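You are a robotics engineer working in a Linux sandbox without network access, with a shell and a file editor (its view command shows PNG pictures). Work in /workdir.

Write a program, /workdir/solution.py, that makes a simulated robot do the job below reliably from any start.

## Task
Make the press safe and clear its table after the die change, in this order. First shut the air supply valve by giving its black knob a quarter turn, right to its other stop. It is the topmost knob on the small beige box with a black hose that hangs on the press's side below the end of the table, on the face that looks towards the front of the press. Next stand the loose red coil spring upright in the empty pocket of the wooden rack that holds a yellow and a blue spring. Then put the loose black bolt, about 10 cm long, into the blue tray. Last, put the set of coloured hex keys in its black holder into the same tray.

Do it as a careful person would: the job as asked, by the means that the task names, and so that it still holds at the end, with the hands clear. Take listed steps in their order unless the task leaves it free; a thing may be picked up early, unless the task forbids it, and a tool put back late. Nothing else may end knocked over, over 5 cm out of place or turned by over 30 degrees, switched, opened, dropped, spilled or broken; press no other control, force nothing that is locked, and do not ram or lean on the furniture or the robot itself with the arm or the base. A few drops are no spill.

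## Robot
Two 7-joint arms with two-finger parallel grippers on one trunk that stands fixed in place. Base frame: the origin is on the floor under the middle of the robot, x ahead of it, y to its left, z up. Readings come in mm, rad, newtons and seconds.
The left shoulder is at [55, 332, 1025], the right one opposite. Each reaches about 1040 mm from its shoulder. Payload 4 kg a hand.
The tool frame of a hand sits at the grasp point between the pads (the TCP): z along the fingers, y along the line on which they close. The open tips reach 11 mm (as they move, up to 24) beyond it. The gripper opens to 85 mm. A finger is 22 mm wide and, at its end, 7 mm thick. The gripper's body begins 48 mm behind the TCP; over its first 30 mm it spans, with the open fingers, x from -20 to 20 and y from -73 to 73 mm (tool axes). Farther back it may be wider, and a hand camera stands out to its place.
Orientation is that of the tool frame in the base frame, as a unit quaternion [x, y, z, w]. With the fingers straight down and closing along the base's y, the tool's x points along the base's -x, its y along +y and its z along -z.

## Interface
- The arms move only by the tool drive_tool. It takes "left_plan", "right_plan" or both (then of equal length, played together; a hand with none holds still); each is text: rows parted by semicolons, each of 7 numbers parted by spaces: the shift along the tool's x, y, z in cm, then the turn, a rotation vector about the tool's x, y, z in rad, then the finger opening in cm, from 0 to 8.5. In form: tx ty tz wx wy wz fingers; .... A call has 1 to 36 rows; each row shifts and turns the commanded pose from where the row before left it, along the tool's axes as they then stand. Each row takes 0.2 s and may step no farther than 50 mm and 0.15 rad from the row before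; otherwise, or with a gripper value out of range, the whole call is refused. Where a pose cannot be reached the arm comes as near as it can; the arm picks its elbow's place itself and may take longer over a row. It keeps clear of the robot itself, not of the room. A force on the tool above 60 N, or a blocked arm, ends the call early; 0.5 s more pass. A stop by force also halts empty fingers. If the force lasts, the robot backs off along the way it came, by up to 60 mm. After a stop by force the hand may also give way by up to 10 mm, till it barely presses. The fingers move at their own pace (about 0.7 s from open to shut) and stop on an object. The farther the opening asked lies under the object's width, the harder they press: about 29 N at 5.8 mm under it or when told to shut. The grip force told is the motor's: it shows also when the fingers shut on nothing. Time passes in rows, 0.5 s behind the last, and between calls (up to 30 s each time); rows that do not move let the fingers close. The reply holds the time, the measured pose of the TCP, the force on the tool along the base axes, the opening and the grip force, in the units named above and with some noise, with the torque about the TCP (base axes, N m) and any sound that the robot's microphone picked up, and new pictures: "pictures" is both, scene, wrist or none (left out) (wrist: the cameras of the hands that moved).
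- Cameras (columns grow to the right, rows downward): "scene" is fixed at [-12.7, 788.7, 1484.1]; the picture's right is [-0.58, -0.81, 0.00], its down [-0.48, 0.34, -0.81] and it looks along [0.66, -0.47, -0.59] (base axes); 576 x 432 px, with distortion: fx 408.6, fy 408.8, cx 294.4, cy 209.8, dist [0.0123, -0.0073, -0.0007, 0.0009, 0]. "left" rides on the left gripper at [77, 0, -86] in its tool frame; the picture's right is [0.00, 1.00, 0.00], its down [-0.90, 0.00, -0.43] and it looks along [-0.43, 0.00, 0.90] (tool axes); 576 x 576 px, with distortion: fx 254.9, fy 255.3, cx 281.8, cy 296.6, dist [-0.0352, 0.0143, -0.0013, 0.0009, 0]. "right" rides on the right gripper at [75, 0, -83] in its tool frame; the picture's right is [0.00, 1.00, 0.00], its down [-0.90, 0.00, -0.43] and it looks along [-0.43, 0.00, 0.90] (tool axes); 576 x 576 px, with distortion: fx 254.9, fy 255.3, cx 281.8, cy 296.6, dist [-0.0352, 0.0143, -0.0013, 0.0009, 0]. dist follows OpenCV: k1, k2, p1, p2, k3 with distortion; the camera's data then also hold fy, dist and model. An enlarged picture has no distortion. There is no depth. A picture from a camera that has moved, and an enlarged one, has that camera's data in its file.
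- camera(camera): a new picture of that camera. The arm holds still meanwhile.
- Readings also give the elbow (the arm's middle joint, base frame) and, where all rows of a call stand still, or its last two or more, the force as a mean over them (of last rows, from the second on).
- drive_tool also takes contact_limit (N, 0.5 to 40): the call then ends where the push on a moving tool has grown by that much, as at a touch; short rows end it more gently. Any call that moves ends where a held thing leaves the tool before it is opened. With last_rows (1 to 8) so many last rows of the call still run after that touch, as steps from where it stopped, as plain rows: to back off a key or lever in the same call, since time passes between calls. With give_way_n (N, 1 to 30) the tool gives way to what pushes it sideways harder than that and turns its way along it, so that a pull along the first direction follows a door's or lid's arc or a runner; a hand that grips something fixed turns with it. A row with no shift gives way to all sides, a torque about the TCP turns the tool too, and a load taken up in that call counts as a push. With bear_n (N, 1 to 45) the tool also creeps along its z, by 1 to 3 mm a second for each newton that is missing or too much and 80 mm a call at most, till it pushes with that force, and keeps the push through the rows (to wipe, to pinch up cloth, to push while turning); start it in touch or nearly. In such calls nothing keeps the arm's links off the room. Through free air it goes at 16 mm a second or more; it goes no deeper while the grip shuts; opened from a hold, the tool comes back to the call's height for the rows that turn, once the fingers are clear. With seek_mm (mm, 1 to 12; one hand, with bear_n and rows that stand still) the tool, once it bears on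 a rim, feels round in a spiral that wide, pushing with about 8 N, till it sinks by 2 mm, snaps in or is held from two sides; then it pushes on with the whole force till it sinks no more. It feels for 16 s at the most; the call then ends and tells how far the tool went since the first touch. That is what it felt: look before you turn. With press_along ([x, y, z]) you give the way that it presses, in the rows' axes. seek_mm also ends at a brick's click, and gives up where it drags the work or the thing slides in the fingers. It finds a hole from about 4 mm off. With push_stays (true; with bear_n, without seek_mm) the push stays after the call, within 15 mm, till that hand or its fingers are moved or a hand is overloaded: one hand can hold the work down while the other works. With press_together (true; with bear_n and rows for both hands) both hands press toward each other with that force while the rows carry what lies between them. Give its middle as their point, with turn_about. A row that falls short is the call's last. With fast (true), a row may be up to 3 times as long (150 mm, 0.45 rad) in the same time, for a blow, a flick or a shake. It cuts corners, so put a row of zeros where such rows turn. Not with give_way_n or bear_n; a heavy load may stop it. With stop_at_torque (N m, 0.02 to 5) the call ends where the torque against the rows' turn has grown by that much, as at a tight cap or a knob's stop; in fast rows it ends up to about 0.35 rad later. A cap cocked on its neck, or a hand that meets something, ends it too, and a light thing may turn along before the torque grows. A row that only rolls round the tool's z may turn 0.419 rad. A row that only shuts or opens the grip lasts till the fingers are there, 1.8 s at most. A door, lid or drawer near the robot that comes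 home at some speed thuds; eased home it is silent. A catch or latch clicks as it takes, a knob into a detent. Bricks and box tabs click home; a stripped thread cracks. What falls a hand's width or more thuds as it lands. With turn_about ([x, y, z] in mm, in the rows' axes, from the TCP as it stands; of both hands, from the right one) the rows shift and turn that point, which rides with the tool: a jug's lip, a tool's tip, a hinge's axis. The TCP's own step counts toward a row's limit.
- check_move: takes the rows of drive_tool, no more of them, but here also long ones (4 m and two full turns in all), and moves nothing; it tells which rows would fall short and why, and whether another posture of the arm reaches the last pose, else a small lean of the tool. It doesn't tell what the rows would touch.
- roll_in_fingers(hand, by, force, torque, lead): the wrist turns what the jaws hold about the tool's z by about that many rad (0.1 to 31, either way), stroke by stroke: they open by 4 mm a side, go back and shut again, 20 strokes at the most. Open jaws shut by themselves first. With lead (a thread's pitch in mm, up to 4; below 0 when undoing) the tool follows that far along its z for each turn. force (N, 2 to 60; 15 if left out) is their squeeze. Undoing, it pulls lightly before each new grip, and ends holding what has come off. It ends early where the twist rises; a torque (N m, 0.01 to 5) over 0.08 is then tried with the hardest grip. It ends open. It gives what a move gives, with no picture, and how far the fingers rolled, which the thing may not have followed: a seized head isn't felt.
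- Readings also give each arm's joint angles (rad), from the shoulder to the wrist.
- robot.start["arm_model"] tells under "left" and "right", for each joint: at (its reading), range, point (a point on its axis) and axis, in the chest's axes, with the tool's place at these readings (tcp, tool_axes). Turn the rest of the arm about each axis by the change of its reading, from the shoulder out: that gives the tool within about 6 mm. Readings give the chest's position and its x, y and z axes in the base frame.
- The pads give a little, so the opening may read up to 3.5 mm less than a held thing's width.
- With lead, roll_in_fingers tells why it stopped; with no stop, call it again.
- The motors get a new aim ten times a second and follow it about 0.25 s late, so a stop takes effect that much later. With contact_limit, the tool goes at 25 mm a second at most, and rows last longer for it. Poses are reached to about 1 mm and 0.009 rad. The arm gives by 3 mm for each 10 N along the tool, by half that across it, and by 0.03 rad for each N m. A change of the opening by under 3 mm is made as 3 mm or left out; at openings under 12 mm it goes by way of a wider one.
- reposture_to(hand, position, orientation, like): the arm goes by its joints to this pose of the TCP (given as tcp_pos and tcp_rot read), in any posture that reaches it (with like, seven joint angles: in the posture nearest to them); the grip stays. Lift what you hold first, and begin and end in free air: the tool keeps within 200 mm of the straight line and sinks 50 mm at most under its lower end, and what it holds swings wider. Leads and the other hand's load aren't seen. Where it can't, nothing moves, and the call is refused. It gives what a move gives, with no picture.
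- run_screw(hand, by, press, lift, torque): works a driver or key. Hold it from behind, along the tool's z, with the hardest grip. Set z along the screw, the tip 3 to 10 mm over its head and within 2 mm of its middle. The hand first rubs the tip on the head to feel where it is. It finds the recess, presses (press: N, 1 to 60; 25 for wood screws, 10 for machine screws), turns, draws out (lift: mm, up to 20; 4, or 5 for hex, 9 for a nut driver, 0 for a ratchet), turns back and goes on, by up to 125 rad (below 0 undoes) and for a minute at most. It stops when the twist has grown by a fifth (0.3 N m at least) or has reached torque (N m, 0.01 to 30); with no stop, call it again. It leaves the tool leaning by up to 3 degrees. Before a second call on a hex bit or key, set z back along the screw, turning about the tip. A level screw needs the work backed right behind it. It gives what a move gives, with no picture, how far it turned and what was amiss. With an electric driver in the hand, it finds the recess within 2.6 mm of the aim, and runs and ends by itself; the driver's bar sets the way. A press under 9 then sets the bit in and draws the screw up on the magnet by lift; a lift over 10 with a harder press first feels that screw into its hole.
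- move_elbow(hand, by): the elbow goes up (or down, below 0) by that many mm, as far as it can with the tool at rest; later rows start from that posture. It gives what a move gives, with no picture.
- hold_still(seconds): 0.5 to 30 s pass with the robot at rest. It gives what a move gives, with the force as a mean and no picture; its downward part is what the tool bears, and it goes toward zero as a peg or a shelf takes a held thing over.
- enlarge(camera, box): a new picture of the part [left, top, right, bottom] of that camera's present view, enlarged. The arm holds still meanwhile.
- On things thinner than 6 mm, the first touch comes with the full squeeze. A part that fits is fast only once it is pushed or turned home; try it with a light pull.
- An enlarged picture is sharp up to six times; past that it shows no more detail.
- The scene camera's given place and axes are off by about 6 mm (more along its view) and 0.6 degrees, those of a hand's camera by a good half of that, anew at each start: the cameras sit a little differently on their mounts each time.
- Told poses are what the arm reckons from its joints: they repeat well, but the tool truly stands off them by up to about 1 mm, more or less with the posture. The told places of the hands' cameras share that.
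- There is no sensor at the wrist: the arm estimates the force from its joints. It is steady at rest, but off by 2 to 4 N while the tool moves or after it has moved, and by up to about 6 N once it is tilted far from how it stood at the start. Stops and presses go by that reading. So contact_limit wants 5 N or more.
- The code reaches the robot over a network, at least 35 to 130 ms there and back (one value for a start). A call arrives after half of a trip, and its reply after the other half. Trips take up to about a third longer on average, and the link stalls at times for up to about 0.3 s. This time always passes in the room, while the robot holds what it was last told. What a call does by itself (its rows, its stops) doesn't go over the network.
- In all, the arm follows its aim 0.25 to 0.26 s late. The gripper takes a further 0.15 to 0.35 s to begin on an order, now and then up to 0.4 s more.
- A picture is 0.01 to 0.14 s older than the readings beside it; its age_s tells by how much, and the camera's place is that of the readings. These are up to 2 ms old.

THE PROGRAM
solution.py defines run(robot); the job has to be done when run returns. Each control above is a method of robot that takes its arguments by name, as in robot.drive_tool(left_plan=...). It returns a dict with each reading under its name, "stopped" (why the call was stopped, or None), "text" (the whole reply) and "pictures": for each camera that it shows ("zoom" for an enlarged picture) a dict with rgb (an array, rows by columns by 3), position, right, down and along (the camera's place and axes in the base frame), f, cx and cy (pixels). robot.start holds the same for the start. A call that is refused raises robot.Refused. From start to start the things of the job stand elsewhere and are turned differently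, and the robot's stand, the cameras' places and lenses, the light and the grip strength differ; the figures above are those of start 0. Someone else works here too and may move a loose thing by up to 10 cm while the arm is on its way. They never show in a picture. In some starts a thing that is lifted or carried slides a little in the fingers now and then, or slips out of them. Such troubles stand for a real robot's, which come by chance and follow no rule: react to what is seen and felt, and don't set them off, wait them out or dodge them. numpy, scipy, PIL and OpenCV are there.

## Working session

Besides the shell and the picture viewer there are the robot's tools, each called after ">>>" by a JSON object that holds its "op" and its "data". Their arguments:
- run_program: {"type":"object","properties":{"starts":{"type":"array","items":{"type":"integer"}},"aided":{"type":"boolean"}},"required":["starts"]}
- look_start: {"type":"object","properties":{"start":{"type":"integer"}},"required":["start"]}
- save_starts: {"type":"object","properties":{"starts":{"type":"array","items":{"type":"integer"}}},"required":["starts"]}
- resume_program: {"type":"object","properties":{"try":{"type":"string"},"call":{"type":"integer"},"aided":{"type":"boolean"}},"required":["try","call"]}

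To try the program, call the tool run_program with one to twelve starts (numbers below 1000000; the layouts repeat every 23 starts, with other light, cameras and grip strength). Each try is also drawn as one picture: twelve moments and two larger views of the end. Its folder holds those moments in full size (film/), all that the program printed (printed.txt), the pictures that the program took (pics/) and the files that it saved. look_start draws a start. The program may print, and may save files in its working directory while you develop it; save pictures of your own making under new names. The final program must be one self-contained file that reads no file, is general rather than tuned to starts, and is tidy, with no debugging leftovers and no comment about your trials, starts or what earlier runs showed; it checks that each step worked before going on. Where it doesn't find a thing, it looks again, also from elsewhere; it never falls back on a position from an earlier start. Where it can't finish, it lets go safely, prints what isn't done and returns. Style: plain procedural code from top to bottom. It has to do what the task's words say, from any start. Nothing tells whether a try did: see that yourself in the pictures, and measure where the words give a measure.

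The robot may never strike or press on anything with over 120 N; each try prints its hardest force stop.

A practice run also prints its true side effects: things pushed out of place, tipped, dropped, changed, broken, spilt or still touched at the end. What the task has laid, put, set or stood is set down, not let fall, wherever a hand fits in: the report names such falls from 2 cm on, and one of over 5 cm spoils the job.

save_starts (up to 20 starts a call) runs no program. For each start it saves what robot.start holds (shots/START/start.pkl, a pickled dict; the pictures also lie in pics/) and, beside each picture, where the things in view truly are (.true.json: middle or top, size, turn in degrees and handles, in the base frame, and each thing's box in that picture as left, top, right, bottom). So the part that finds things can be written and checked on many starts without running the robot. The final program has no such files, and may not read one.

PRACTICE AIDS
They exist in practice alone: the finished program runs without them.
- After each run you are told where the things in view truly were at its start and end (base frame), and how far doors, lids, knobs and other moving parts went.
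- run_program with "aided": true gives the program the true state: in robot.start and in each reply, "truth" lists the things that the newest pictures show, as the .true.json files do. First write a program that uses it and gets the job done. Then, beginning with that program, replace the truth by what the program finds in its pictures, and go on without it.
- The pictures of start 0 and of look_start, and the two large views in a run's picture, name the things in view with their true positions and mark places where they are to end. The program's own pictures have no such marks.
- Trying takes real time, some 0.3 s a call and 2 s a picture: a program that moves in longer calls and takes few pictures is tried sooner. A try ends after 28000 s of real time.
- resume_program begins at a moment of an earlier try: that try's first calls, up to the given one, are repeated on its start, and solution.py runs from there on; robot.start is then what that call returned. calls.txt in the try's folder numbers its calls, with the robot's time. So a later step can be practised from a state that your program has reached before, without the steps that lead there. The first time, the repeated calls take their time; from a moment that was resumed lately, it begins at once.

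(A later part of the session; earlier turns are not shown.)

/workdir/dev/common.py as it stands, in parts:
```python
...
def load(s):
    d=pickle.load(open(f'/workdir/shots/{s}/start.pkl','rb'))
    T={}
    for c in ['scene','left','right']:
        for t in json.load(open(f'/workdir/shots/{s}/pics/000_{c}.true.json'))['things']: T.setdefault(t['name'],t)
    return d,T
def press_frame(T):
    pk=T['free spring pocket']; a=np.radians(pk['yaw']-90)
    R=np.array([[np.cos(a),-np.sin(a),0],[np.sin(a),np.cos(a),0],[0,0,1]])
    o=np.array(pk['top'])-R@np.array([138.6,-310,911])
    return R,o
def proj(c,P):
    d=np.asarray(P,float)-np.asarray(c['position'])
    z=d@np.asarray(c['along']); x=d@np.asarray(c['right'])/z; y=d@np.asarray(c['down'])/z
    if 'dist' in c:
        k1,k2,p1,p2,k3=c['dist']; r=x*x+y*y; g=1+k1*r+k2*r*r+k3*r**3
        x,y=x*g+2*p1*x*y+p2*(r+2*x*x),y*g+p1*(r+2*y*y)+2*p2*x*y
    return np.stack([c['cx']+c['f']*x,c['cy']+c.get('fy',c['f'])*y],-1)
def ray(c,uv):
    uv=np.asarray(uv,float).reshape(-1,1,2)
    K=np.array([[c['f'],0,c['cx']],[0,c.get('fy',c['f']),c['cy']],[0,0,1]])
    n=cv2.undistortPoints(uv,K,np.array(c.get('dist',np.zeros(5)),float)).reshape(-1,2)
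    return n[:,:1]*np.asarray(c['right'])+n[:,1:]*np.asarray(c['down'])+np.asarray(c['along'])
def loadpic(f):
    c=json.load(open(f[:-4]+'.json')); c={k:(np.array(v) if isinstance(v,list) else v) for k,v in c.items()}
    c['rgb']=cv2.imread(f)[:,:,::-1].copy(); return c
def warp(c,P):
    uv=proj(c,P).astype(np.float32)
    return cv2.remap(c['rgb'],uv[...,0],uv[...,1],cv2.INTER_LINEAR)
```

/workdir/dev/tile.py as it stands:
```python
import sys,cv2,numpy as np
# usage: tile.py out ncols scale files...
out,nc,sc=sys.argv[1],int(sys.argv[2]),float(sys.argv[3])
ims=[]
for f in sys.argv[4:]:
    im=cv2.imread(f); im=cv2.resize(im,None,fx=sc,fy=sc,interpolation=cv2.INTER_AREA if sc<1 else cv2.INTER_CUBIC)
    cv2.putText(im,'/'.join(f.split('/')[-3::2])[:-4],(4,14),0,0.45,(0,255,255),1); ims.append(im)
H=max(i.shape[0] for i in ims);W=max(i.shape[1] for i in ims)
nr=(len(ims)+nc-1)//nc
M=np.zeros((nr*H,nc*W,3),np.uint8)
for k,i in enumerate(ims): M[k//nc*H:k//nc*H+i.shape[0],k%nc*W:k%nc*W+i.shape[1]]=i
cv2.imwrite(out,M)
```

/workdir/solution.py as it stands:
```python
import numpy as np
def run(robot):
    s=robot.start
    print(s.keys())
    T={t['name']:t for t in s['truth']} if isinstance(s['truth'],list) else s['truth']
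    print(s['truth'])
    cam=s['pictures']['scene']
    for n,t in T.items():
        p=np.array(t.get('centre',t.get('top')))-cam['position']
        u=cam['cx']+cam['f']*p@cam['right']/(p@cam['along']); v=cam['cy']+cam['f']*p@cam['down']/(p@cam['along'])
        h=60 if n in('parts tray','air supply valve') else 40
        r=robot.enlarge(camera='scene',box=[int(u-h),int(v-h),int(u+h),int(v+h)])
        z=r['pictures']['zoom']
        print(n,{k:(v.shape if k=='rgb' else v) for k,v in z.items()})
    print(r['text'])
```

View /workdir/dev/t.png

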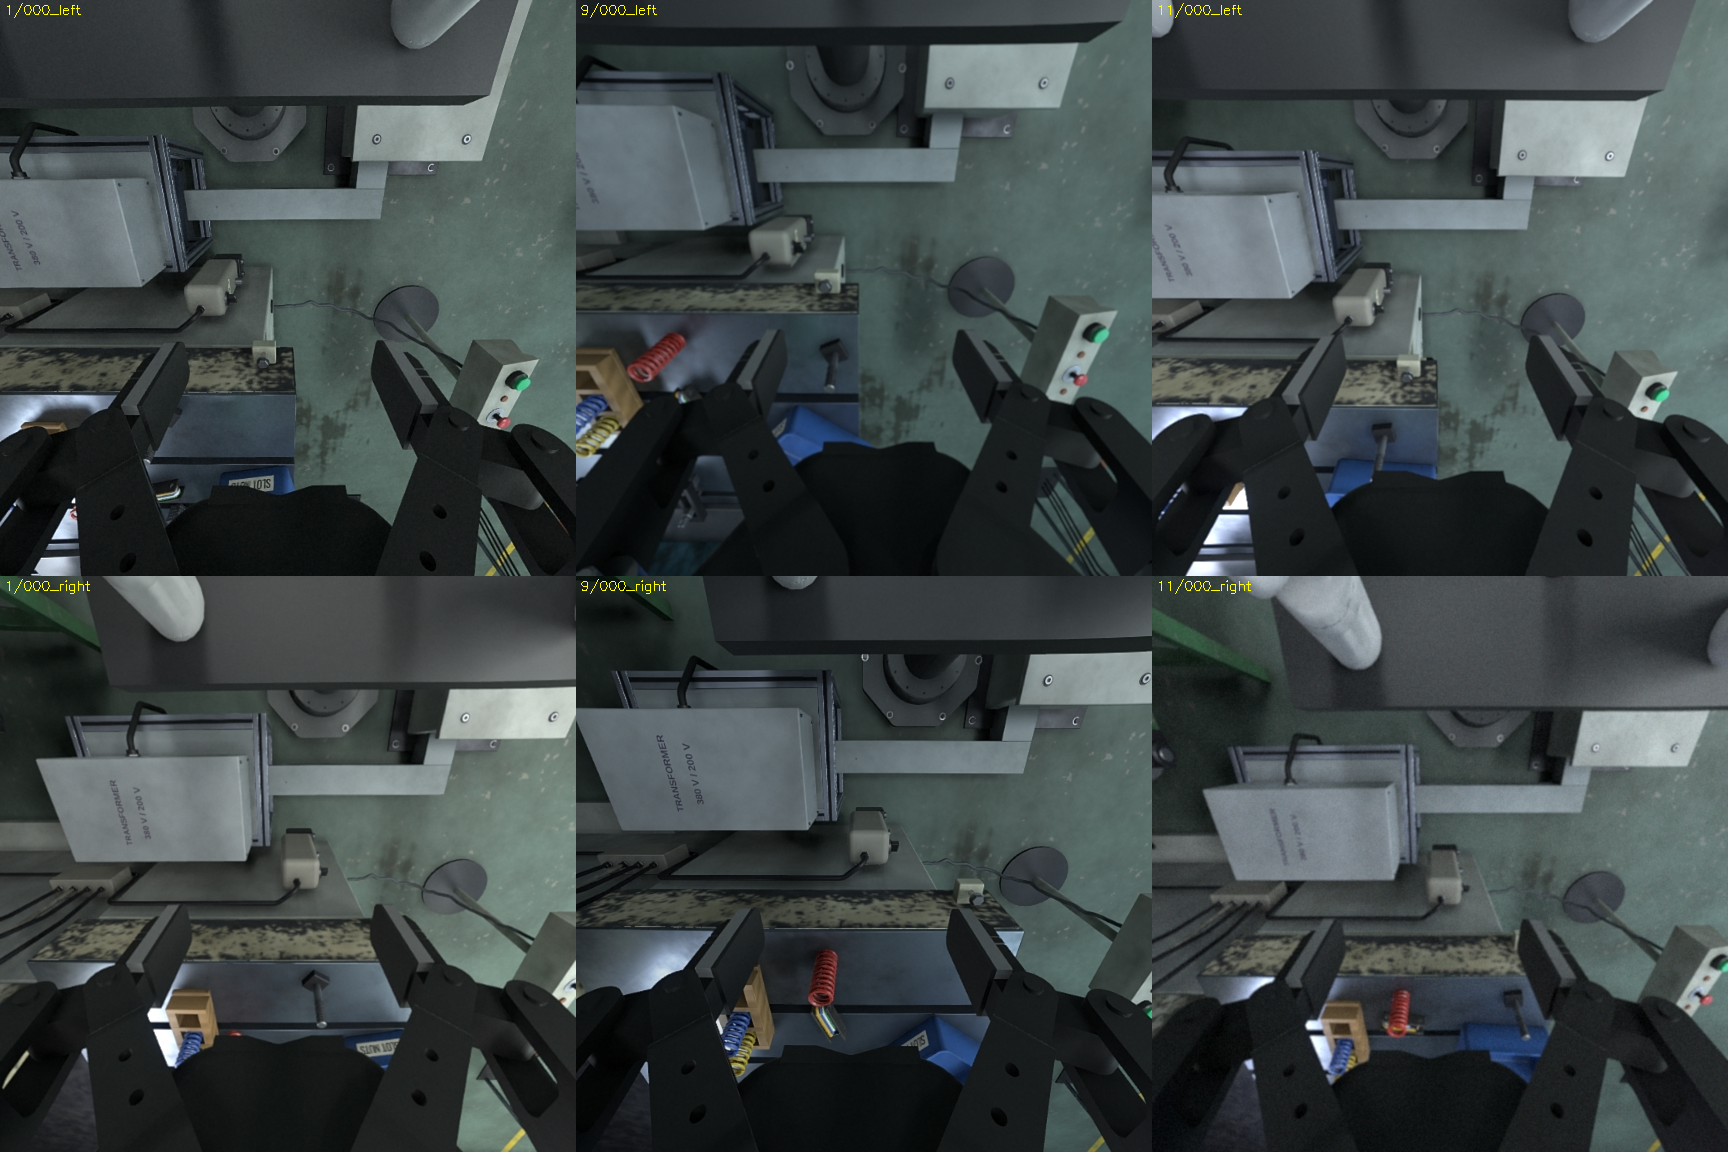

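```bash
cd /workdir/dev; cat >> common.py <<'E'
def topress(c,R,o):
    c=dict(c); c['position']=(np.asarray(c['position'])-o)@R
    for k in ('right','down','along'): c[k]=np.asarray(c[k])@R
    return c
def pic(s,name):
    d,T=load(s); R,o=press_frame(T); return topress(d['pictures'][name],R,o)
def tri(obs):
    A=np.zeros((3,3));b=np.zeros(3)
    for c,uv in obs:
        r=ray(c,uv)[0]; r/=np.linalg.norm(r); M=np.eye(3)-np.outer(r,r); A+=M; b+=M@c['position']
    p=np.linalg.solve(A,b); return p,[float(np.linalg.norm(proj(c,p)-uv).round(1)) for c,uv in obs]
def onz(c,uv,z):
    r=ray(c,uv)[0]; return c['position']+r*(z-c['position'][2])/r[2]
E
cat > t1.py <<'E'
from common import *
np.set_printoptions(precision=0,suppress=True)
L1,L9,L11,R1,R9,R11=[pic(s,h) for h in('left','right') for s in (1,9,11)]
L0,R0=pic(0,'left'),pic(0,'right')
print('green btn',tri([(L1,(522,382)),(L9,(1099-576,333)),(L11,(1660-1152,393)),(R11,(1708-1152,960-576))]))
print('red btn',tri([(L1,(504,423)),(L9,(1081-576,380)),(R11,(1706-1152,1000-576))]))
print('ctl corner',tri([(L1,(538,361)),(L9,(1116-576,312)),(L11,(1676-1152,370))]))
print('ctl corner2',tri([(L1,(494,356)),(L9,(1074-576,311)),(L11,(1636-1152,367))]))
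print('ctl low',tri([(L1,(472,340)),(L9,(1050-576,297)),(L11,(1614-1152,351))]))
print('ped foot',tri([(L1,(406,313)),(L9,(981-576,287)),(R1,(455,883-576)),(R9,(1034-576,877-576))]))
print('bracket bolt',tri([(L1,(264,362)),(L9,(828-576,287)),(L11,(1408-1152,377)),(R9,(977-576,900-576)),(L0,(289,298))]))
print('trafo c1',tri([(L1,(117,178)),(L9,(677-576,107)),(R1,(239,756-576)),(R9,(799-576,708-576)),(R11,(1385-1152,786-576))]))
print('trafo c2',tri([(L1,(137,288)),(L9,(694-576,230)),(R1,(245,861-576)),(R9,(808-576,829-576)),(R11,(1397-1152,880-576))]))
print('trafo c3',tri([(R1,(37,759-576)),(R11,(1203-1152,789-576))]))
print('white box',tri([(L1,(481,160)),(L9,(1060-576,107)),(L11,(1627-1152,176))]))
print('white box2',tri([(L1,(354,160)),(L9,(924-576,108)),(L11,(1499-1152,176)),(R1,(446,738-576))]))
print('table top corner',tri([(L1,(296,393)),(L9,(859-576,311)),(L11,(1438-1152,406)),(R9,(1023-576,931-576))]))
print('table low corner',tri([(L1,(294,348)),(L9,(858-576,284)),(L11,(1436-1152,359))]))
print('press foot',tri([(L1,(273,268)),(L9,(844-576,238)),(L11,(1421-1152,276)),(R1,(331,840-576))]))
for s,uv in((1,(490,96)),(1,(200,97)),(0,(323,163)),(0,(100,163))):
    d,T=load(s); print('beam',onz(d['pictures']['left'],uv,740))
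d,T=load(0);print(onz(d['pictures']['right'],(45,100),740),onz(d['pictures']['right'],(530,98),740))
E
python3 t1.py
```

```text
green btn (array([248., 934., 638.]), [6.4, 5.0, 4.0, 11.6])
red btn (array([379., 900., 690.]), [1.6, 1.1, 1.3])
ctl corner (array([154., 945., 652.]), [2.2, 0.9, 1.4])
ctl corner2 (array([170., 851., 615.]), [1.2, 1.5, 1.2])
ctl low (array([152., 815., 553.]), [1.3, 1.4, 1.6])
ped foot (array([347., 880.,  -0.]), [1.1, 2.1, 5.8, 3.1])
bracket bolt (array([ -6., 139., 841.]), [1.1, 5.0, 1.6, 1.7, 1.7])
trafo c1 (array([-348., -226.,  568.]), [3.4, 5.4, 3.6, 2.2, 2.3])
trafo c2 (array([ -81., -213.,  628.]), [2.4, 3.4, 4.2, 1.6, 2.4])
trafo c3 (array([-355., -644.,  686.]), [1.6, 1.4])
white box (array([-393.,  837.,  313.]), [2.6, 0.6, 2.1])
white box2 (array([-390.,  399.,  372.]), [1.4, 5.8, 1.9, 6.9])
table top corner (array([ 20., 202., 897.]), [1.8, 4.0, 1.4, 1.7])
table low corner (array([ 26., 201., 750.]), [1.4, 1.4, 2.3])
press foot (array([ 67., 132.,  42.]), [1.0, 3.0, 1.9, 5.2])
beam [159. 465. 740.]
beam [161. -12. 740.]
beam [162. 460. 740.]
beam [159.  10. 740.]
[ 170. -444.  740.] [172. 462. 740.]
```

```bash
cd /workdir/dev; cat > xlib.py <<'E'
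import numpy as np, json
from scipy.spatial.transform import Rotation as Rot
np.set_printoptions(precision=3,suppress=True,linewidth=200)
S={}
def begin(robot):
    S['r']=robot; S['last']=robot.start
def note(r):
    S['last']=r; return r
def pose(h):
    r=S['last']; return np.array(r[h+'_tcp_pos'],float),Rot.from_quat(r[h+'_tcp_rot']).as_matrix()
def joints(h): return np.array(S['last'][h+'_joint angles'])
def rows(p0,R0,p1,R1,grip,step=45,turn=0.14):
    rv=Rot.from_matrix(R0.T@R1).as_rotvec()
    n=max(1,int(np.ceil(max(np.linalg.norm(p1-p0)/step,np.linalg.norm(rv)/turn))))
    out=[];R=R0
    for i in range(n):
        t=R.T@(p1-p0)/n/10
        out.append(' '.join(f'{v:.5f}' for v in (*t,*(rv/n),grip/10)))
        R=R@Rot.from_rotvec(rv/n).as_matrix()
    return out
def go(h,p,R,grip=85,verbose=True,step=45,turn=0.14,**kw):
    p0,R0=pose(h); rr=rows(p0,R0,np.array(p,float),R,grip,step,turn)
    for i in range(0,len(rr),36):
        r=note(S['r'].drive_tool(**{h+'_plan':';'.join(rr[i:i+36])},**kw))
        if r['stopped']: break
    p1,R1=pose(h)
    if verbose: print('go',h,np.round(p),'err',(p1-p).round(1),round(float(np.linalg.norm(Rot.from_matrix(R.T@R1).as_rotvec())),3),'q',joints(h),'F',r[h+'_wrist_force'],r['stopped'])
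    return r
def frame(z,x):
    z=np.array(z,float);z/=np.linalg.norm(z);x=np.array(x,float);x=x-z*(x@z);x/=np.linalg.norm(x)
    return np.column_stack([x,np.cross(z,x),z])
def tilt(az,th,roll=0):
    az,th,roll=np.radians([az,th,roll])
    return (Rot.from_euler('z',az)*Rot.from_euler('y',np.pi-th)*Rot.from_euler('z',roll)).as_matrix()
def pressframe(truth):
    T={t['name']:t for t in truth}
    pk=T['free spring pocket']; a=np.radians(pk['yaw']-90)
    R=Rot.from_euler('z',a).as_matrix()
    return R,np.array(pk['top'])-R@np.array([138.6,-310,911]),T
E
cat > x1.py <<'E'
def run(robot):
    begin(robot)
    R,o,T=pressframe(robot.start['truth'])
    # hand geometry from the other hand and the scene camera
    go('left',[480,250,1250],tilt(0,0))
    r=go('right',[420,-50,1330],frame([0,1,0],[0,0,1]),pictures='wrist')
    print(r['text'])
    for roll,g in ((0,85),(-90,85),(-90,40),(-90,0),(-180,0)):
        go('left',[480,250,1250],tilt(0,0,roll),g)
        go('left',[480,250,1250],tilt(0,0,roll),g)
        robot.enlarge(camera='right',box=[110,160,450,500])
        print('POSE',json.dumps([pose('left')[0].tolist(),pose('left')[1].tolist(),S['last']['left_width']]))
    p0,R0=pose('left')
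    for p,Rr in (([1000,100,1000],tilt(-14,60,180)),([1040,100,1000],tilt(-14,60,180)),([900,100,1000],tilt(-14,0,180))):
        r=robot.check_move(left_plan=';'.join(rows(p0,R0,np.array(p),Rr,85)))
        print(r)
E
cat xlib.py x1.py > ../solution.py
```

```text
(no output)
```

>>> {"op": "run_program", "data": {"starts": [1], "aided": true}}

```text
start 1: the program ran to its end; ended at 19 s after 20 calls; force stops 0; side effects: none; picture: runs/004_start1/film.png
truly, at the start (base frame, mm): air supply valve middle [626.0, -36.0, 533.0], turned to 45.0 degrees (shut -45.0, open 45.0); die spring middle [885.0, -282.0, 945.0], turned 160.0 degrees; free spring pocket top [765.0, -360.0, 911.0], turned 90.0 degrees; short slot bolt middle [693.0, -98.0, 950.0], turned 54.0 degrees; parts tray middle [983.0, 76.0, 937.0], turned -79.0 degrees; hex key set middle [950.0, -166.0, 914.0], turned -72.0 degrees
truly, at the end (base frame, mm): air supply valve middle [626.0, -36.0, 533.0], turned to 45.0 degrees (shut -45.0, open 45.0); die spring middle [885.0, -282.0, 945.0], turned 160.0 degrees; free spring pocket top [765.0, -360.0, 911.0], turned 90.0 degrees; short slot bolt middle [693.0, -98.0, 950.0], turned 54.0 degrees; parts tray middle [983.0, 76.0, 937.0], turned -79.0 degrees; hex key set middle [950.0, -166.0, 914.0], turned -72.0 degrees
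truly, parts that move: air supply valve turns from -45 (shut) to 45 (open) degrees: 45 at the start, 45 to 45 on the way, 45 at the end
; short by 26.0 mm and 0.035 rad; no clear posture reaches the last pose from here)', 'left hand would fall short': 'row 15 (row 15: joint 4 at its end (1 is at the shoulder); short by 26.0 mm and 0.035 rad; no clear posture reaches the last pose from here)', 'truth': [{'name': 'air supply valve', 'centre': [626.0, -36.0, 533.0], 'handles': [[626.0, -26.0, 533.0]], 'moves': 'turns', 'axis': [0.0, -1.0, 0.0], 'pivot': [626.0, -50.0, 533.0], 'now': 45.0, 'shut_open': [-45.0, 45.0]}, {'name': 'die spring', 'centre': [885.0, -282.0, 945.0], 'size': [39.0, 39.0, 90.0], 'yaw': 160.0, 'tilt': 0, 'foot_top_z': [900.0, 990.0]}, {'name': 'free spring pocket', 'top': [765.0, -360.0, 911.0], 'size': [44.0, 44.0], 'yaw': 90.0}, {'name': 'short slot bolt', 'centre': [693.0, -98.0, 950.0], 'size': [42.0, 42.0, 100.0], 'yaw': 54.0, 'tilt': 0, 'foot_top_z': [900.0, 1000.0]}, {'name': 'parts tray', 'centre': [983.0, 76.0, 937.0], 'size': [160.0, 220.0, 75.0], 'yaw': -79.0, 'tilt': 0, 'foot_top_z': [900.0, 975.0]}, {'name': 'hex key set', 'centre': [950.0, -166.0, 914.0], 'size': [105.0, 36.0, 28.0], 'yaw': -72.0, 'tilt': 0, 'foot_top_z': [900.0, 928.0]}], 'pictures': {}}
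{'stopped': None, 'text': 'left hand would fall short: row 5, 6, 7, 8, 9, 10, 11, 12 (row 5: joint 6 at its end (1 is at the shoulder); short by 43.0 mm and 0.017 rad; no clear posture reaches the last pose from here)', 'left hand would fall short': 'row 5, 6, 7, 8, 9, 10, 11, 12 (row 5: joint 6 at its end (1 is at the shoulder); short by 43.0 mm and 0.017 rad; no clear posture reaches the last pose from here)', 'truth': [{'name': 'air supply valve', 'centre': [626.0, -36.0, 533.0], 'handles': [[626.0, -26.0, 533.0]], 'moves': 'turns', 'axis': [0.0, -1.0, 0.0], 'pivot': [626.0, -50.0, 533.0], 'now': 45.0, 'shut_open': [-45.0, 45.0]}, {'name': 'die spring', 'centre': [885.0, -282.0, 945.0], 'size': [39.0, 39.0, 90.0], 'yaw': 160.0, 'tilt': 0, 'foot_top_z': [900.0, 990.0]}, {'name': 'free spring pocket', 'top': [765.0, -360.0, 911.0], 'size': [44.0, 44.0], 'yaw': 90.0}, {'name': 'short slot bolt', 'centre': [693.0, -98.0, 950.0], 'size': [42.0, 42.0, 100.0], 'yaw': 54.0, 'tilt': 0, 'foot_top_z': [900.0, 1000.0]}, {'name': 'parts tray', 'centre': [983.0, 76.0, 937.0], 'size': [160.0, 220.0, 75.0], 'yaw': -79.0, 'tilt': 0, 'foot_top_z': [900.0, 975.0]}, {'name': 'hex key set', 'centre': [950.0, -166.0, 914.0], 'size': [105.0, 36.0, 28.0], 'yaw': -72.0, 'tilt': 0, 'foot_top_z': [900.0, 928.0]}], 'pictures': {}}
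```

```bash
cd /workdir; cut -c1-330 runs/004_start1/printed.txt; python3 dev/tile.py dev/t.png 3 1 runs/004_start1/pics/*zoom*.png runs/004_start1/pics/001_right.png; ls runs/004_start1/pics
```

```text
go left [ 480  250 1250] err [-0.6  1.  -0.5] 0.006 q [ 0.225  0.351  0.087  0.761 -0.037  2.032  2.979] F [-0.3, -2.5, -2.1] None
go right [ 420  -50 1330] err [0.2 0.3 0. ] 0.005 q [ 0.075  0.157  0.185  1.777 -1.562  1.684  1.93 ] F [-0.9, 0.7, -2.5] None
time_s: 5.2
left_tcp_pos: [479.7, 250.0, 1249.7]
left_tcp_rot: [-0.001, 1.0, 0.0, 0.0]
left_wrist_force: [0.3, -1.8, -1.3]
left_ft_torque: [0.25, -0.01, -0.03]
left_width: 85.3
left_gripper_force: 0.1
left_joint angles: [0.229, 0.353, 0.086, 0.759, -0.033, 2.032, 2.976]
left_elbow: [202.9, 302.0, 1420.1]
right_tcp_pos: [420.2, -49.7, 1330.0]
right_tcp_rot: [-0.5, -0.499, -0.499, 0.502]
right_wrist_force: [-0.9, 0.7, -2.5]
right_ft_torque: [0.78, -0.16, -0.61]
right_width: 85.3
right_gripper_force: 0.0
right_joint angles: [0.075, 0.157, 0.185, 1.777, -1.562, 1.684, 1.93]
right_elbow: [127.0, -330.0, 1440.0]
right joints allow a turn about the tool's z of: [4.887, -1.047]
chest position: [0.1, 0.2, 1024.7]
chest axes: [[1.0, 0.0, 0.0], [0.0, 1.0, 0.0], [0.0, 0.0, 1.0]]
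go left [ 480  250 1250] err [ 0.1  0.  -0.1] 0.008 q [ 0.227  0.354  0.084  0.756 -0.033  2.033  2.986] F [-0.2, -1.3, -0.7] None
go left [ 480  250 1250] err [0.  0.  0.1] 0.002 q [ 0.229  0.353  0.086  0.756 -0.033  2.033  2.976] F [-0.4, -1.5, -1.3] None
POSE [[480.0, 250.0, 1250.1], [[-0.9999980000019999, -0.001999998000002, 0.0], [-0.001999998000002, 0.9999980000019999, 0.0], [-0.0, 0.0, -1.0]], 85.3]
go left [ 480  250 1250] err [ 0.5 -0.3  0.4] 0.008 q [ 0.374  0.361  0.377  0.756 -0.147  2.047  1.478] F [1.1, -0.6, -0.4] None
go left [ 480  250 1250] err [ 0.4  0.1 -0.5] 0.004 q [ 0.374  0.36   0.374  0.763 -0.145  2.04   1.489] F [0.8, -1.1, -0.6] None
POSE [[480.4, 250.1, 1249.5], [[-0.002828842995212577, -0.9999919976152895, -0.0028288429952125736], [-0.9999959988076447, 0.002828842995212577, 4.00119235532178e-06], [4.00119235532178e-06, 0.0028288429952125736, -0.9999959988076448]], 85.3]
go left [ 480  250 1250] err [-0.5 -0.4  0.7] 0.007 q [ 0.379  0.351  0.374  0.77  -0.138  2.033  1.487] F [1.0, 0.9, -2.1] None
go left [ 480  250 1250] err [-0.1  1.1 -0.1] 0.007 q [ 0.377  0.351  0.375  0.773 -0.14   2.032  1.482] F [1.0, -0.1, -2.8] None
POSE [[479.9, 251.1, 1249.9], [[0.005660635923782076, -0.9999749927729112, 0.004239225136064322], [-0.9999829950855795, -0.005654634189280805, 0.0014264122331353762], [-0.0014024052951302924, -0.004247227448732684, -0.9999899971091645]], 40.5]
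go left [ 480  250 1250] err [-0.3 -0.1 -0.2] 0.006 q [ 0.374  0.358  0.372  0.763 -0.143  2.042  1.487] F [0.5, 0.0, -1.4] None
go left [ 480  250 1250] err [-0.3 -0.1 -0.1] 0.006 q [ 0.374  0.358  0.374  0.763 -0.145  2.042  1.478] F [0.0, -0.6, -1.7] None
POSE [[479.7, 249.9, 1249.9], [[0.0056566574006183135, -0.9999829950175401, -0.0014184155957695605], [-0.9999829950175401, -0.005658657986790062, 0.0014104132510825674], [-0.0014184155957695605, 0.0014104132510825674, -0.9999979994138282]], 0.0]
go left [ 480  250 1250] err [ 0.1 -0.1  0.2] 0.006 q [ 0.513  0.375  0.667  0.773 -0.264  2.053 -0.002] F [-0.3, -1.4, -2.2] None
go left [ 480  250 1250] err [ 0.1 -0.4 -0.1] 0.006 q [ 0.49   0.37   0.614  0.773 -0.241  2.049 -0.024] F [-0.3, -0.2, -2.1] None
POSE [[480.1, 249.6, 1249.9], [[0.9999900000899993, 0.0039959640363236735, 0.002007981928162647], [0.004003963964324322, -0.9999840001439988, -0.0039959640363236735], [0.001991982072161351, 0.004003963964324322, -0.9999900000899993]], 0.0]
{'stopped': None, 'text': 'every row is in reach', 'every row is in reach': '', 'truth': [{'name': 'air supply valve', 'centre': [626.0, -36.0, 533.0], 'handles': [[626.0, -26.0, 533.0]], 'moves': 'turns', 'axis': [0.0, -1.0, 0.0], 'pivot': [626.0, -50.0, 533.0], 'now': 45.0, 'shut_open': [-45.0, 45.0]}, {'name': 'die spring', '
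{'stopped': None, 'text': 'left hand would fall short: row 15 (row 15: joint 4 at its end (1 is at the shoulder); short by 26.0 mm and 0.035 rad; no clear posture reaches the last pose from here)', 'left hand would fall short': 'row 15 (row 15: joint 4 at its end (1 is at the shoulder); short by 26.0 mm and 0.035 rad; no clear p
{'stopped': None, 'text': 'left hand would fall short: row 5, 6, 7, 8, 9, 10, 11, 12 (row 5: joint 6 at its end (1 is at the shoulder); short by 43.0 mm and 0.017 rad; no clear posture reaches the last pose from here)', 'left hand would fall short': 'row 5, 6, 7, 8, 9, 10, 11, 12 (row 5: joint 6 at its end (1 is at the shoulder)
000_left.json
000_left.png
000_right.json
000_right.png
000_scene.json
000_scene.png
002_right.json
002_right.png
006_zoom.json
006_zoom.png
010_zoom.json
010_zoom.png
013_zoom.json
013_zoom.png
016_zoom.json
016_zoom.png
020_zoom.json
020_zoom.png[ WARN:0@0.138] global loadsave.cpp:275 findDecoder imread_('runs/004_start1/pics/001_right.png'): can't open/read file: check file path/integrity
Traceback (most recent call last):
  File "/workdir/dev/tile.py", line 6, in <module>
    im=cv2.imread(f); im=cv2.resize(im,None,fx=sc,fy=sc,interpolation=cv2.INTER_AREA if sc<1 else cv2.INTER_CUBIC)
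                         ~~~~~~~~~~^^^^^^^^^^^^^^^^^^^^^^^^^^^^^^^^^^^^^^^^^^^^^^^^^^^^^^^^^^^^^^^^^^^^^^^^^^^^^^^
cv2.error: OpenCV(4.12.0) /io/opencv/modules/imgproc/src/resize.cpp:4208: error: (-215:Assertion failed) !ssize.empty() in function 'resize'
```

View /workdir/dev/t.png

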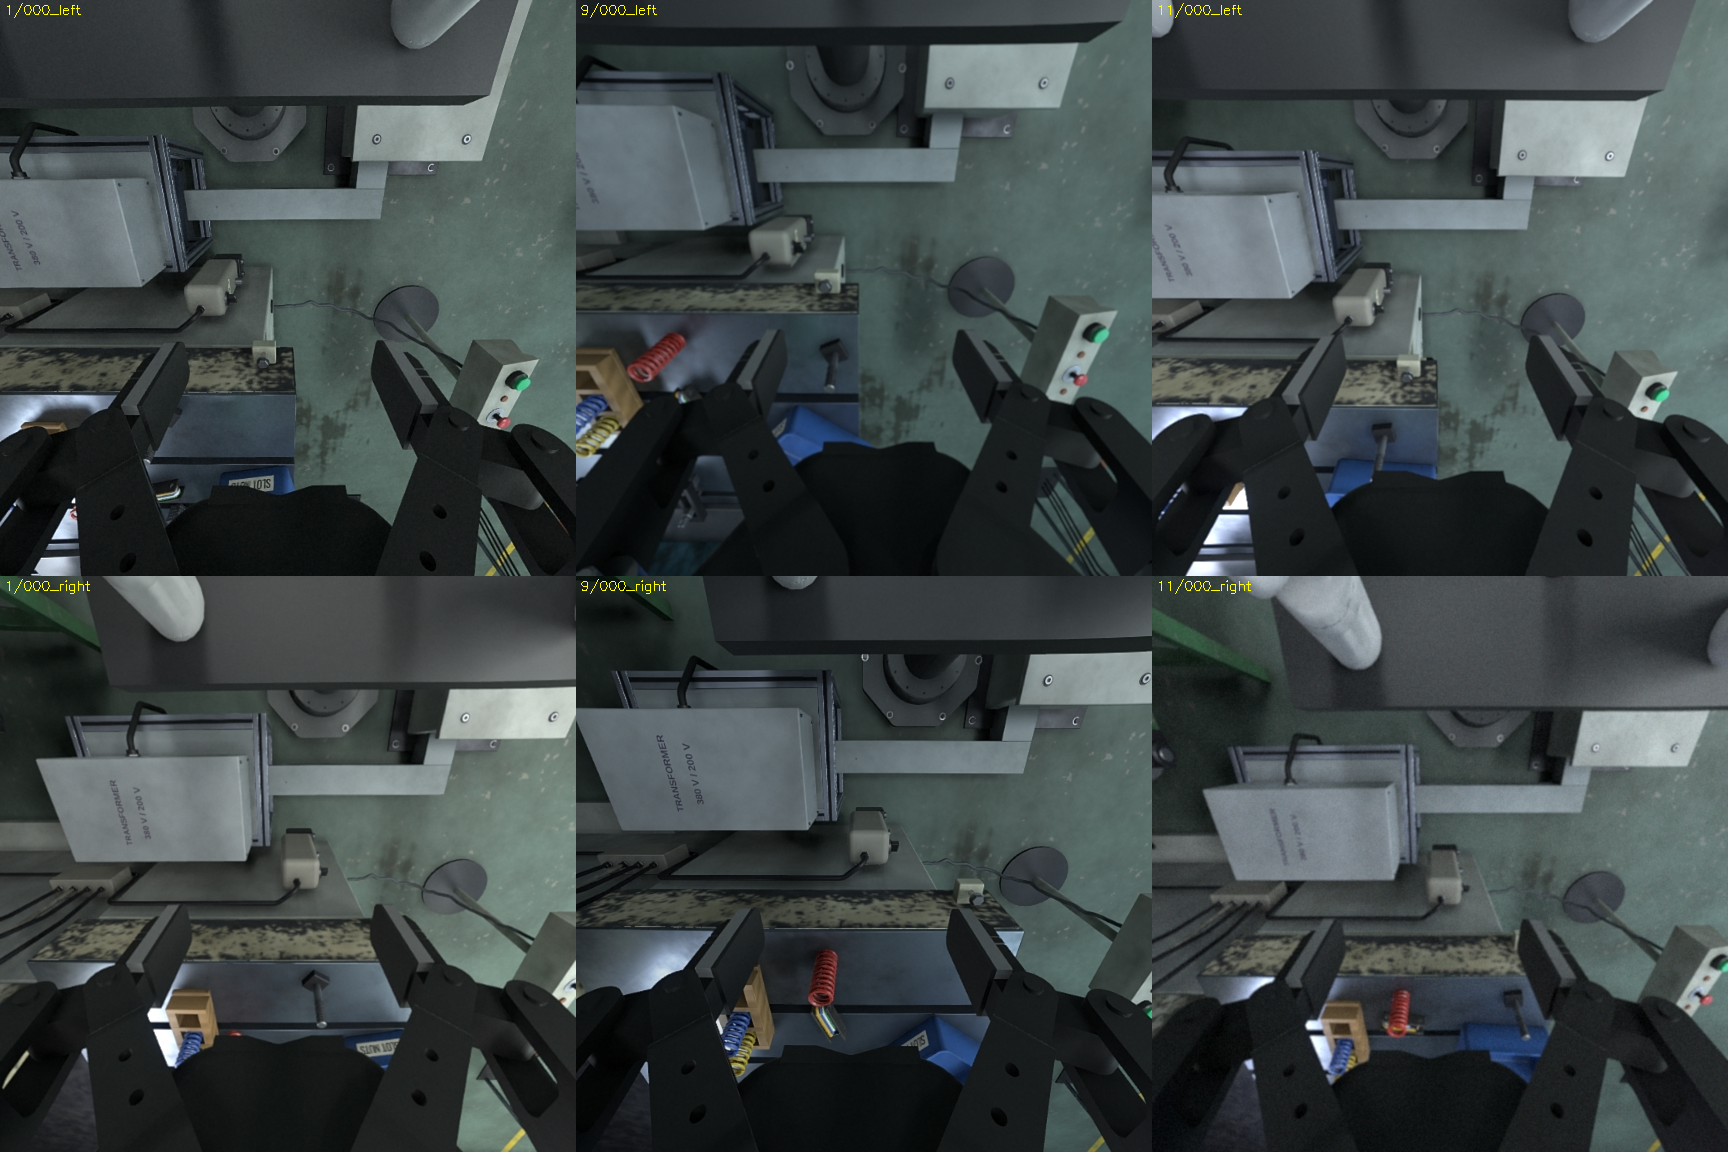

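```bash
cd /workdir/dev; cat > t2.py <<'E'
from common import *
import glob
run='../runs/004_start1/'
poses=[json.loads(l[5:]) for l in open(run+'printed.txt') if l.startswith('POSE')]
fs=sorted(glob.glob(run+'pics/*zoom.png'))
out=[]
for k,(f,(p,R,w)) in enumerate(zip(fs,poses)):
    if k==4: continue
    c=loadpic(f);p=np.array(p);R=np.array(R)
    ax=0 if k in(0,4) else 1
    sc=2
    A,Z=np.meshgrid(np.arange(-130,130,1/sc) if ax==0 else np.arange(-90,90,1/sc),np.arange(-280,40,1/sc))
    P=p+A[...,None]*R[:,ax]+Z[...,None]*R[:,2]
    im=warp(c,P); im=np.clip(255*(im/255.)**0.55,0,255).astype(np.uint8)[:,:,::-1].copy()
    a0=A[0,0]
    for a in range(-120,130,20):
        for z in range(-280,40,20): cv2.circle(im,(int((a-a0)*sc),int((z+280)*sc)),1,(0,255,255) if a and z else (0,0,255),-1)
        if a%40==0: cv2.putText(im,str(a),(int((a-a0)*sc)-10,635),0,0.4,(0,255,255))
    for z in range(-260,40,40): cv2.putText(im,str(z),(0,int((z+280)*sc)+4),0,0.4,(0,255,255))
    out.append(im); print(((c['position']-p)@R).round())
cv2.imwrite('t.png',np.hstack(out))
E
python3 t2.py
```

```text
[  60. -385. -157.]
[ 385.   60. -158.]
[ 386.   61. -158.]
[ 385.   62. -158.]
```

View /workdir/dev/t.png

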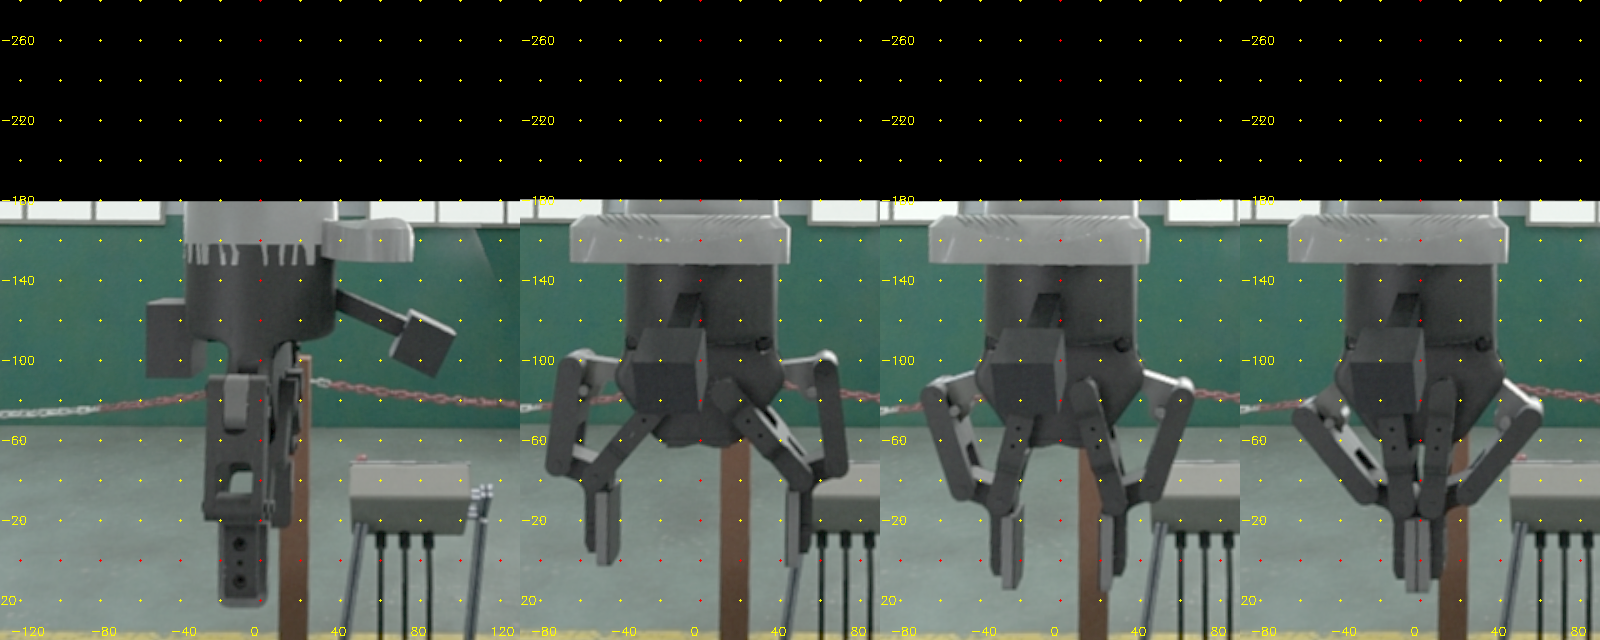

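```bash
cd /workdir/dev; cat >> xlib.py <<'E'
def rotm(a,t):
    K=np.array([[0,-a[2],a[1]],[a[2],0,-a[0]],[-a[1],a[0],0]])
    return np.eye(3)+np.sin(t)*K+(1-np.cos(t))*K@K
def fk(m,q,chest=np.array([0,0,1024.8])):
    R=np.eye(3);t=np.array(chest,float);pts=[];ax=[]
    for p,a,q0,qq in zip(m['point'],m['axis'],m['at'],q):
        p=np.array(p);a=np.array(a)/np.linalg.norm(a);pts.append(R@p+t);ax.append(R@a)
        Q=rotm(a,qq-q0); t=t+R@(p-Q@p); R=R@Q
    return R@m['tcp']+t,R@np.array(m['tool_axes']).T,np.array(pts),np.array(ax)
def ik(m,p,R,q,it=40):
    q=np.array(q,float); lo,hi=np.array(m['range']).T
    for i in range(it):
        p0,R0,pts,ax=fk(m,q)
        e=np.r_[p-p0,300*Rot.from_matrix(R@R0.T).as_rotvec()]
        if np.linalg.norm(e)<0.2: break
        J=np.vstack([np.cross(ax,p0-pts).T,300*ax.T])
        dq=J.T@np.linalg.solve(J@J.T+100*np.eye(6),e)
        q=np.clip(q+dq*min(1,0.3/np.abs(dq).max()),lo,hi)
    return q,np.linalg.norm(e)
def repost(h,p,R,like=None):
    t0=S['last']['time_s']
    kw={} if like is None else dict(like=[float(v) for v in like])
    try:
        r=note(S['r'].reposture_to(hand=h,position=[float(v) for v in p],orientation=Rot.from_matrix(R).as_quat().tolist(),**kw))
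    except S['r'].Refused as e:
        print('refused',e); return
    print('repost',h,np.round(p),'err',(pose(h)[0]-p).round(1),'like',like,'q',joints(h),'dt',round(r['time_s']-t0,1),r['stopped'])
def simgo(m,q,p,R):
    p0,R0,_,_=fk(m,q); rv=Rot.from_matrix(R0.T@R).as_rotvec()
    n=max(1,int(np.ceil(max(np.linalg.norm(p-p0)/30,np.linalg.norm(rv)/.1))))
    for i in range(1,n+1):
        q,e=ik(m,p0+(p-p0)*i/n,R0@Rot.from_rotvec(rv*i/n).as_matrix(),q)
    return q,e
E
cat > t3.py <<'E'
from common import *
from xlib import *
for s in (1,11,0,21):
    d,T=load(s); Rp,o=press_frame(T); m=d['arm_model']['left']
    q=np.array(d['left_joint angles'])
    z=np.array([0.3,-0.93,-0.2]); 
    print(s)
    for p,R in (([-100,300,1050],frame([0,-0.3,-1],[0,1,0])),([-100,300,800],frame([0.2,-0.6,-0.7],[-0.5,0,1])),(np.array([0,15,533])-150*z,frame(z,[-0.3,0,1])),(np.array([0,15,533]),frame(z,[-1,0,1])),(np.array([0,15,533]),frame(z,[0,0,1])),(np.array([0,15,533]),frame(z,[1,0,1]))):
        q,e=simgo(m,q,Rp@p+o,Rp@R); _,_,pts,_=fk(m,q)
        print(q,round(e,1),'elbow',((pts[3]-o)@Rp).round(),'wrist',((pts[5]-o)@Rp).round())
E
python3 t3.py
```

```text
1
[-0.404  1.396 -2.439  1.334  1.343  2.042  3.054] 163.6 elbow [-193.  558. 1102.] wrist [ -88.  393. 1349.]
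[-0.848  2.077 -2.168  1.943  1.64   1.574  1.047] 0.0 elbow [-333.  668.  825.] wrist [-166.  497. 1030.]
[-0.814  2.199 -1.151  1.274  0.107  0.555  2.521] 15.2 elbow [-337.  636.  782.] wrist [-131.  450.  634.]
[-0.396  2.199 -1.381  1.016  0.033  0.479  3.054] 78.2 elbow [-253.  523.  783.] wrist [-51. 321. 650.]
[-0.347  2.199 -1.134  0.996 -0.507  0.539  2.619] 2.0 elbow [-246.  505.  782.] wrist [-92. 304. 596.]
[-0.314  2.145 -1.011  0.997 -0.745  0.589  2.005] 0.1 elbow [-230.  498.  801.] wrist [-93. 304. 595.]
11
[-0.273  1.366 -2.373  1.143  1.473  2.042  3.054] 188.6 elbow [-225.  557. 1115.] wrist [ -91.  393. 1347.]
[-0.645  2.088 -2.252  1.811  1.753  1.593  1.046] 0.0 elbow [-331.  664.  821.] wrist [-165.  497. 1030.]
[-0.602  2.199 -1.266  1.105  0.062  0.566  2.507] 18.2 elbow [-338.  633.  782.] wrist [-129.  449.  636.]
[-0.132  2.199 -1.506  0.712 -0.044  0.593  3.054] 60.4 elbow [-277.  486.  783.] wrist [-63. 308. 637.]
[-0.112  2.199 -1.262  0.697 -0.431  0.631  2.457] 2.1 elbow [-276.  478.  782.] wrist [-92. 304. 596.]
[-0.099  2.165 -1.143  0.698 -0.612  0.658  1.791] 0.1 elbow [-267.  474.  794.] wrist [-93. 304. 595.]
0
[-0.96  -0.231  0.049  2.086 -0.279  1.361 -1.28 ] 0.0 elbow [-396.  330. 1434.] wrist [-100.  389. 1346.]
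[-1.598  0.725  0.068  2.531 -1.296  0.683 -2.076] 75.9 elbow [-112.  548. 1339.] wrist [-141.  526. 1027.]
[-1.575  1.971 -0.142  1.872 -1.354  0.979 -2.194] 0.0 elbow [-31. 620. 862.] wrist [-138.  443.  625.]
[-1.355  2.167 -0.483  1.737 -1.607  0.772 -1.559] 0.0 elbow [ -9. 535. 791.] wrist [-93. 304. 595.]
[-1.37   2.174 -0.491  1.737 -1.597  0.752 -2.36 ] 0.1 elbow [-14. 538. 788.] wrist [-93. 303. 595.]
[-1.397  2.187 -0.507  1.736 -1.577  0.717 -3.054] 13.8 elbow [-22. 544. 784.] wrist [-93. 303. 595.]
21
[-0.337 -0.286  0.679  2.072 -0.11   1.356 -1.338] 0.0 elbow [-400.  347. 1430.] wrist [-100.  389. 1346.]
[-1.111  0.955  0.991  2.531 -1.112  1.34  -1.892] 8.3 elbow [  26.  410. 1263.] wrist [-163.  501. 1030.]
[-1.199  1.94   0.249  1.834 -1.545  1.589 -2.207] 0.0 elbow [ 57. 454. 872.] wrist [-138.  443.  625.]
[-0.938  1.992 -0.058  1.754 -1.828  1.438 -1.726] 0.0 elbow [ 79. 355. 853.] wrist [-93. 304. 595.]
[-1.008  1.999 -0.105  1.753 -1.783  1.355 -2.509] 0.1 elbow [ 73. 381. 851.] wrist [-93. 304. 595.]
[-1.311  2.062 -0.303  1.748 -1.583  0.982 -3.054] 44.5 elbow [ 19. 483. 828.] wrist [-93. 303. 595.]
```

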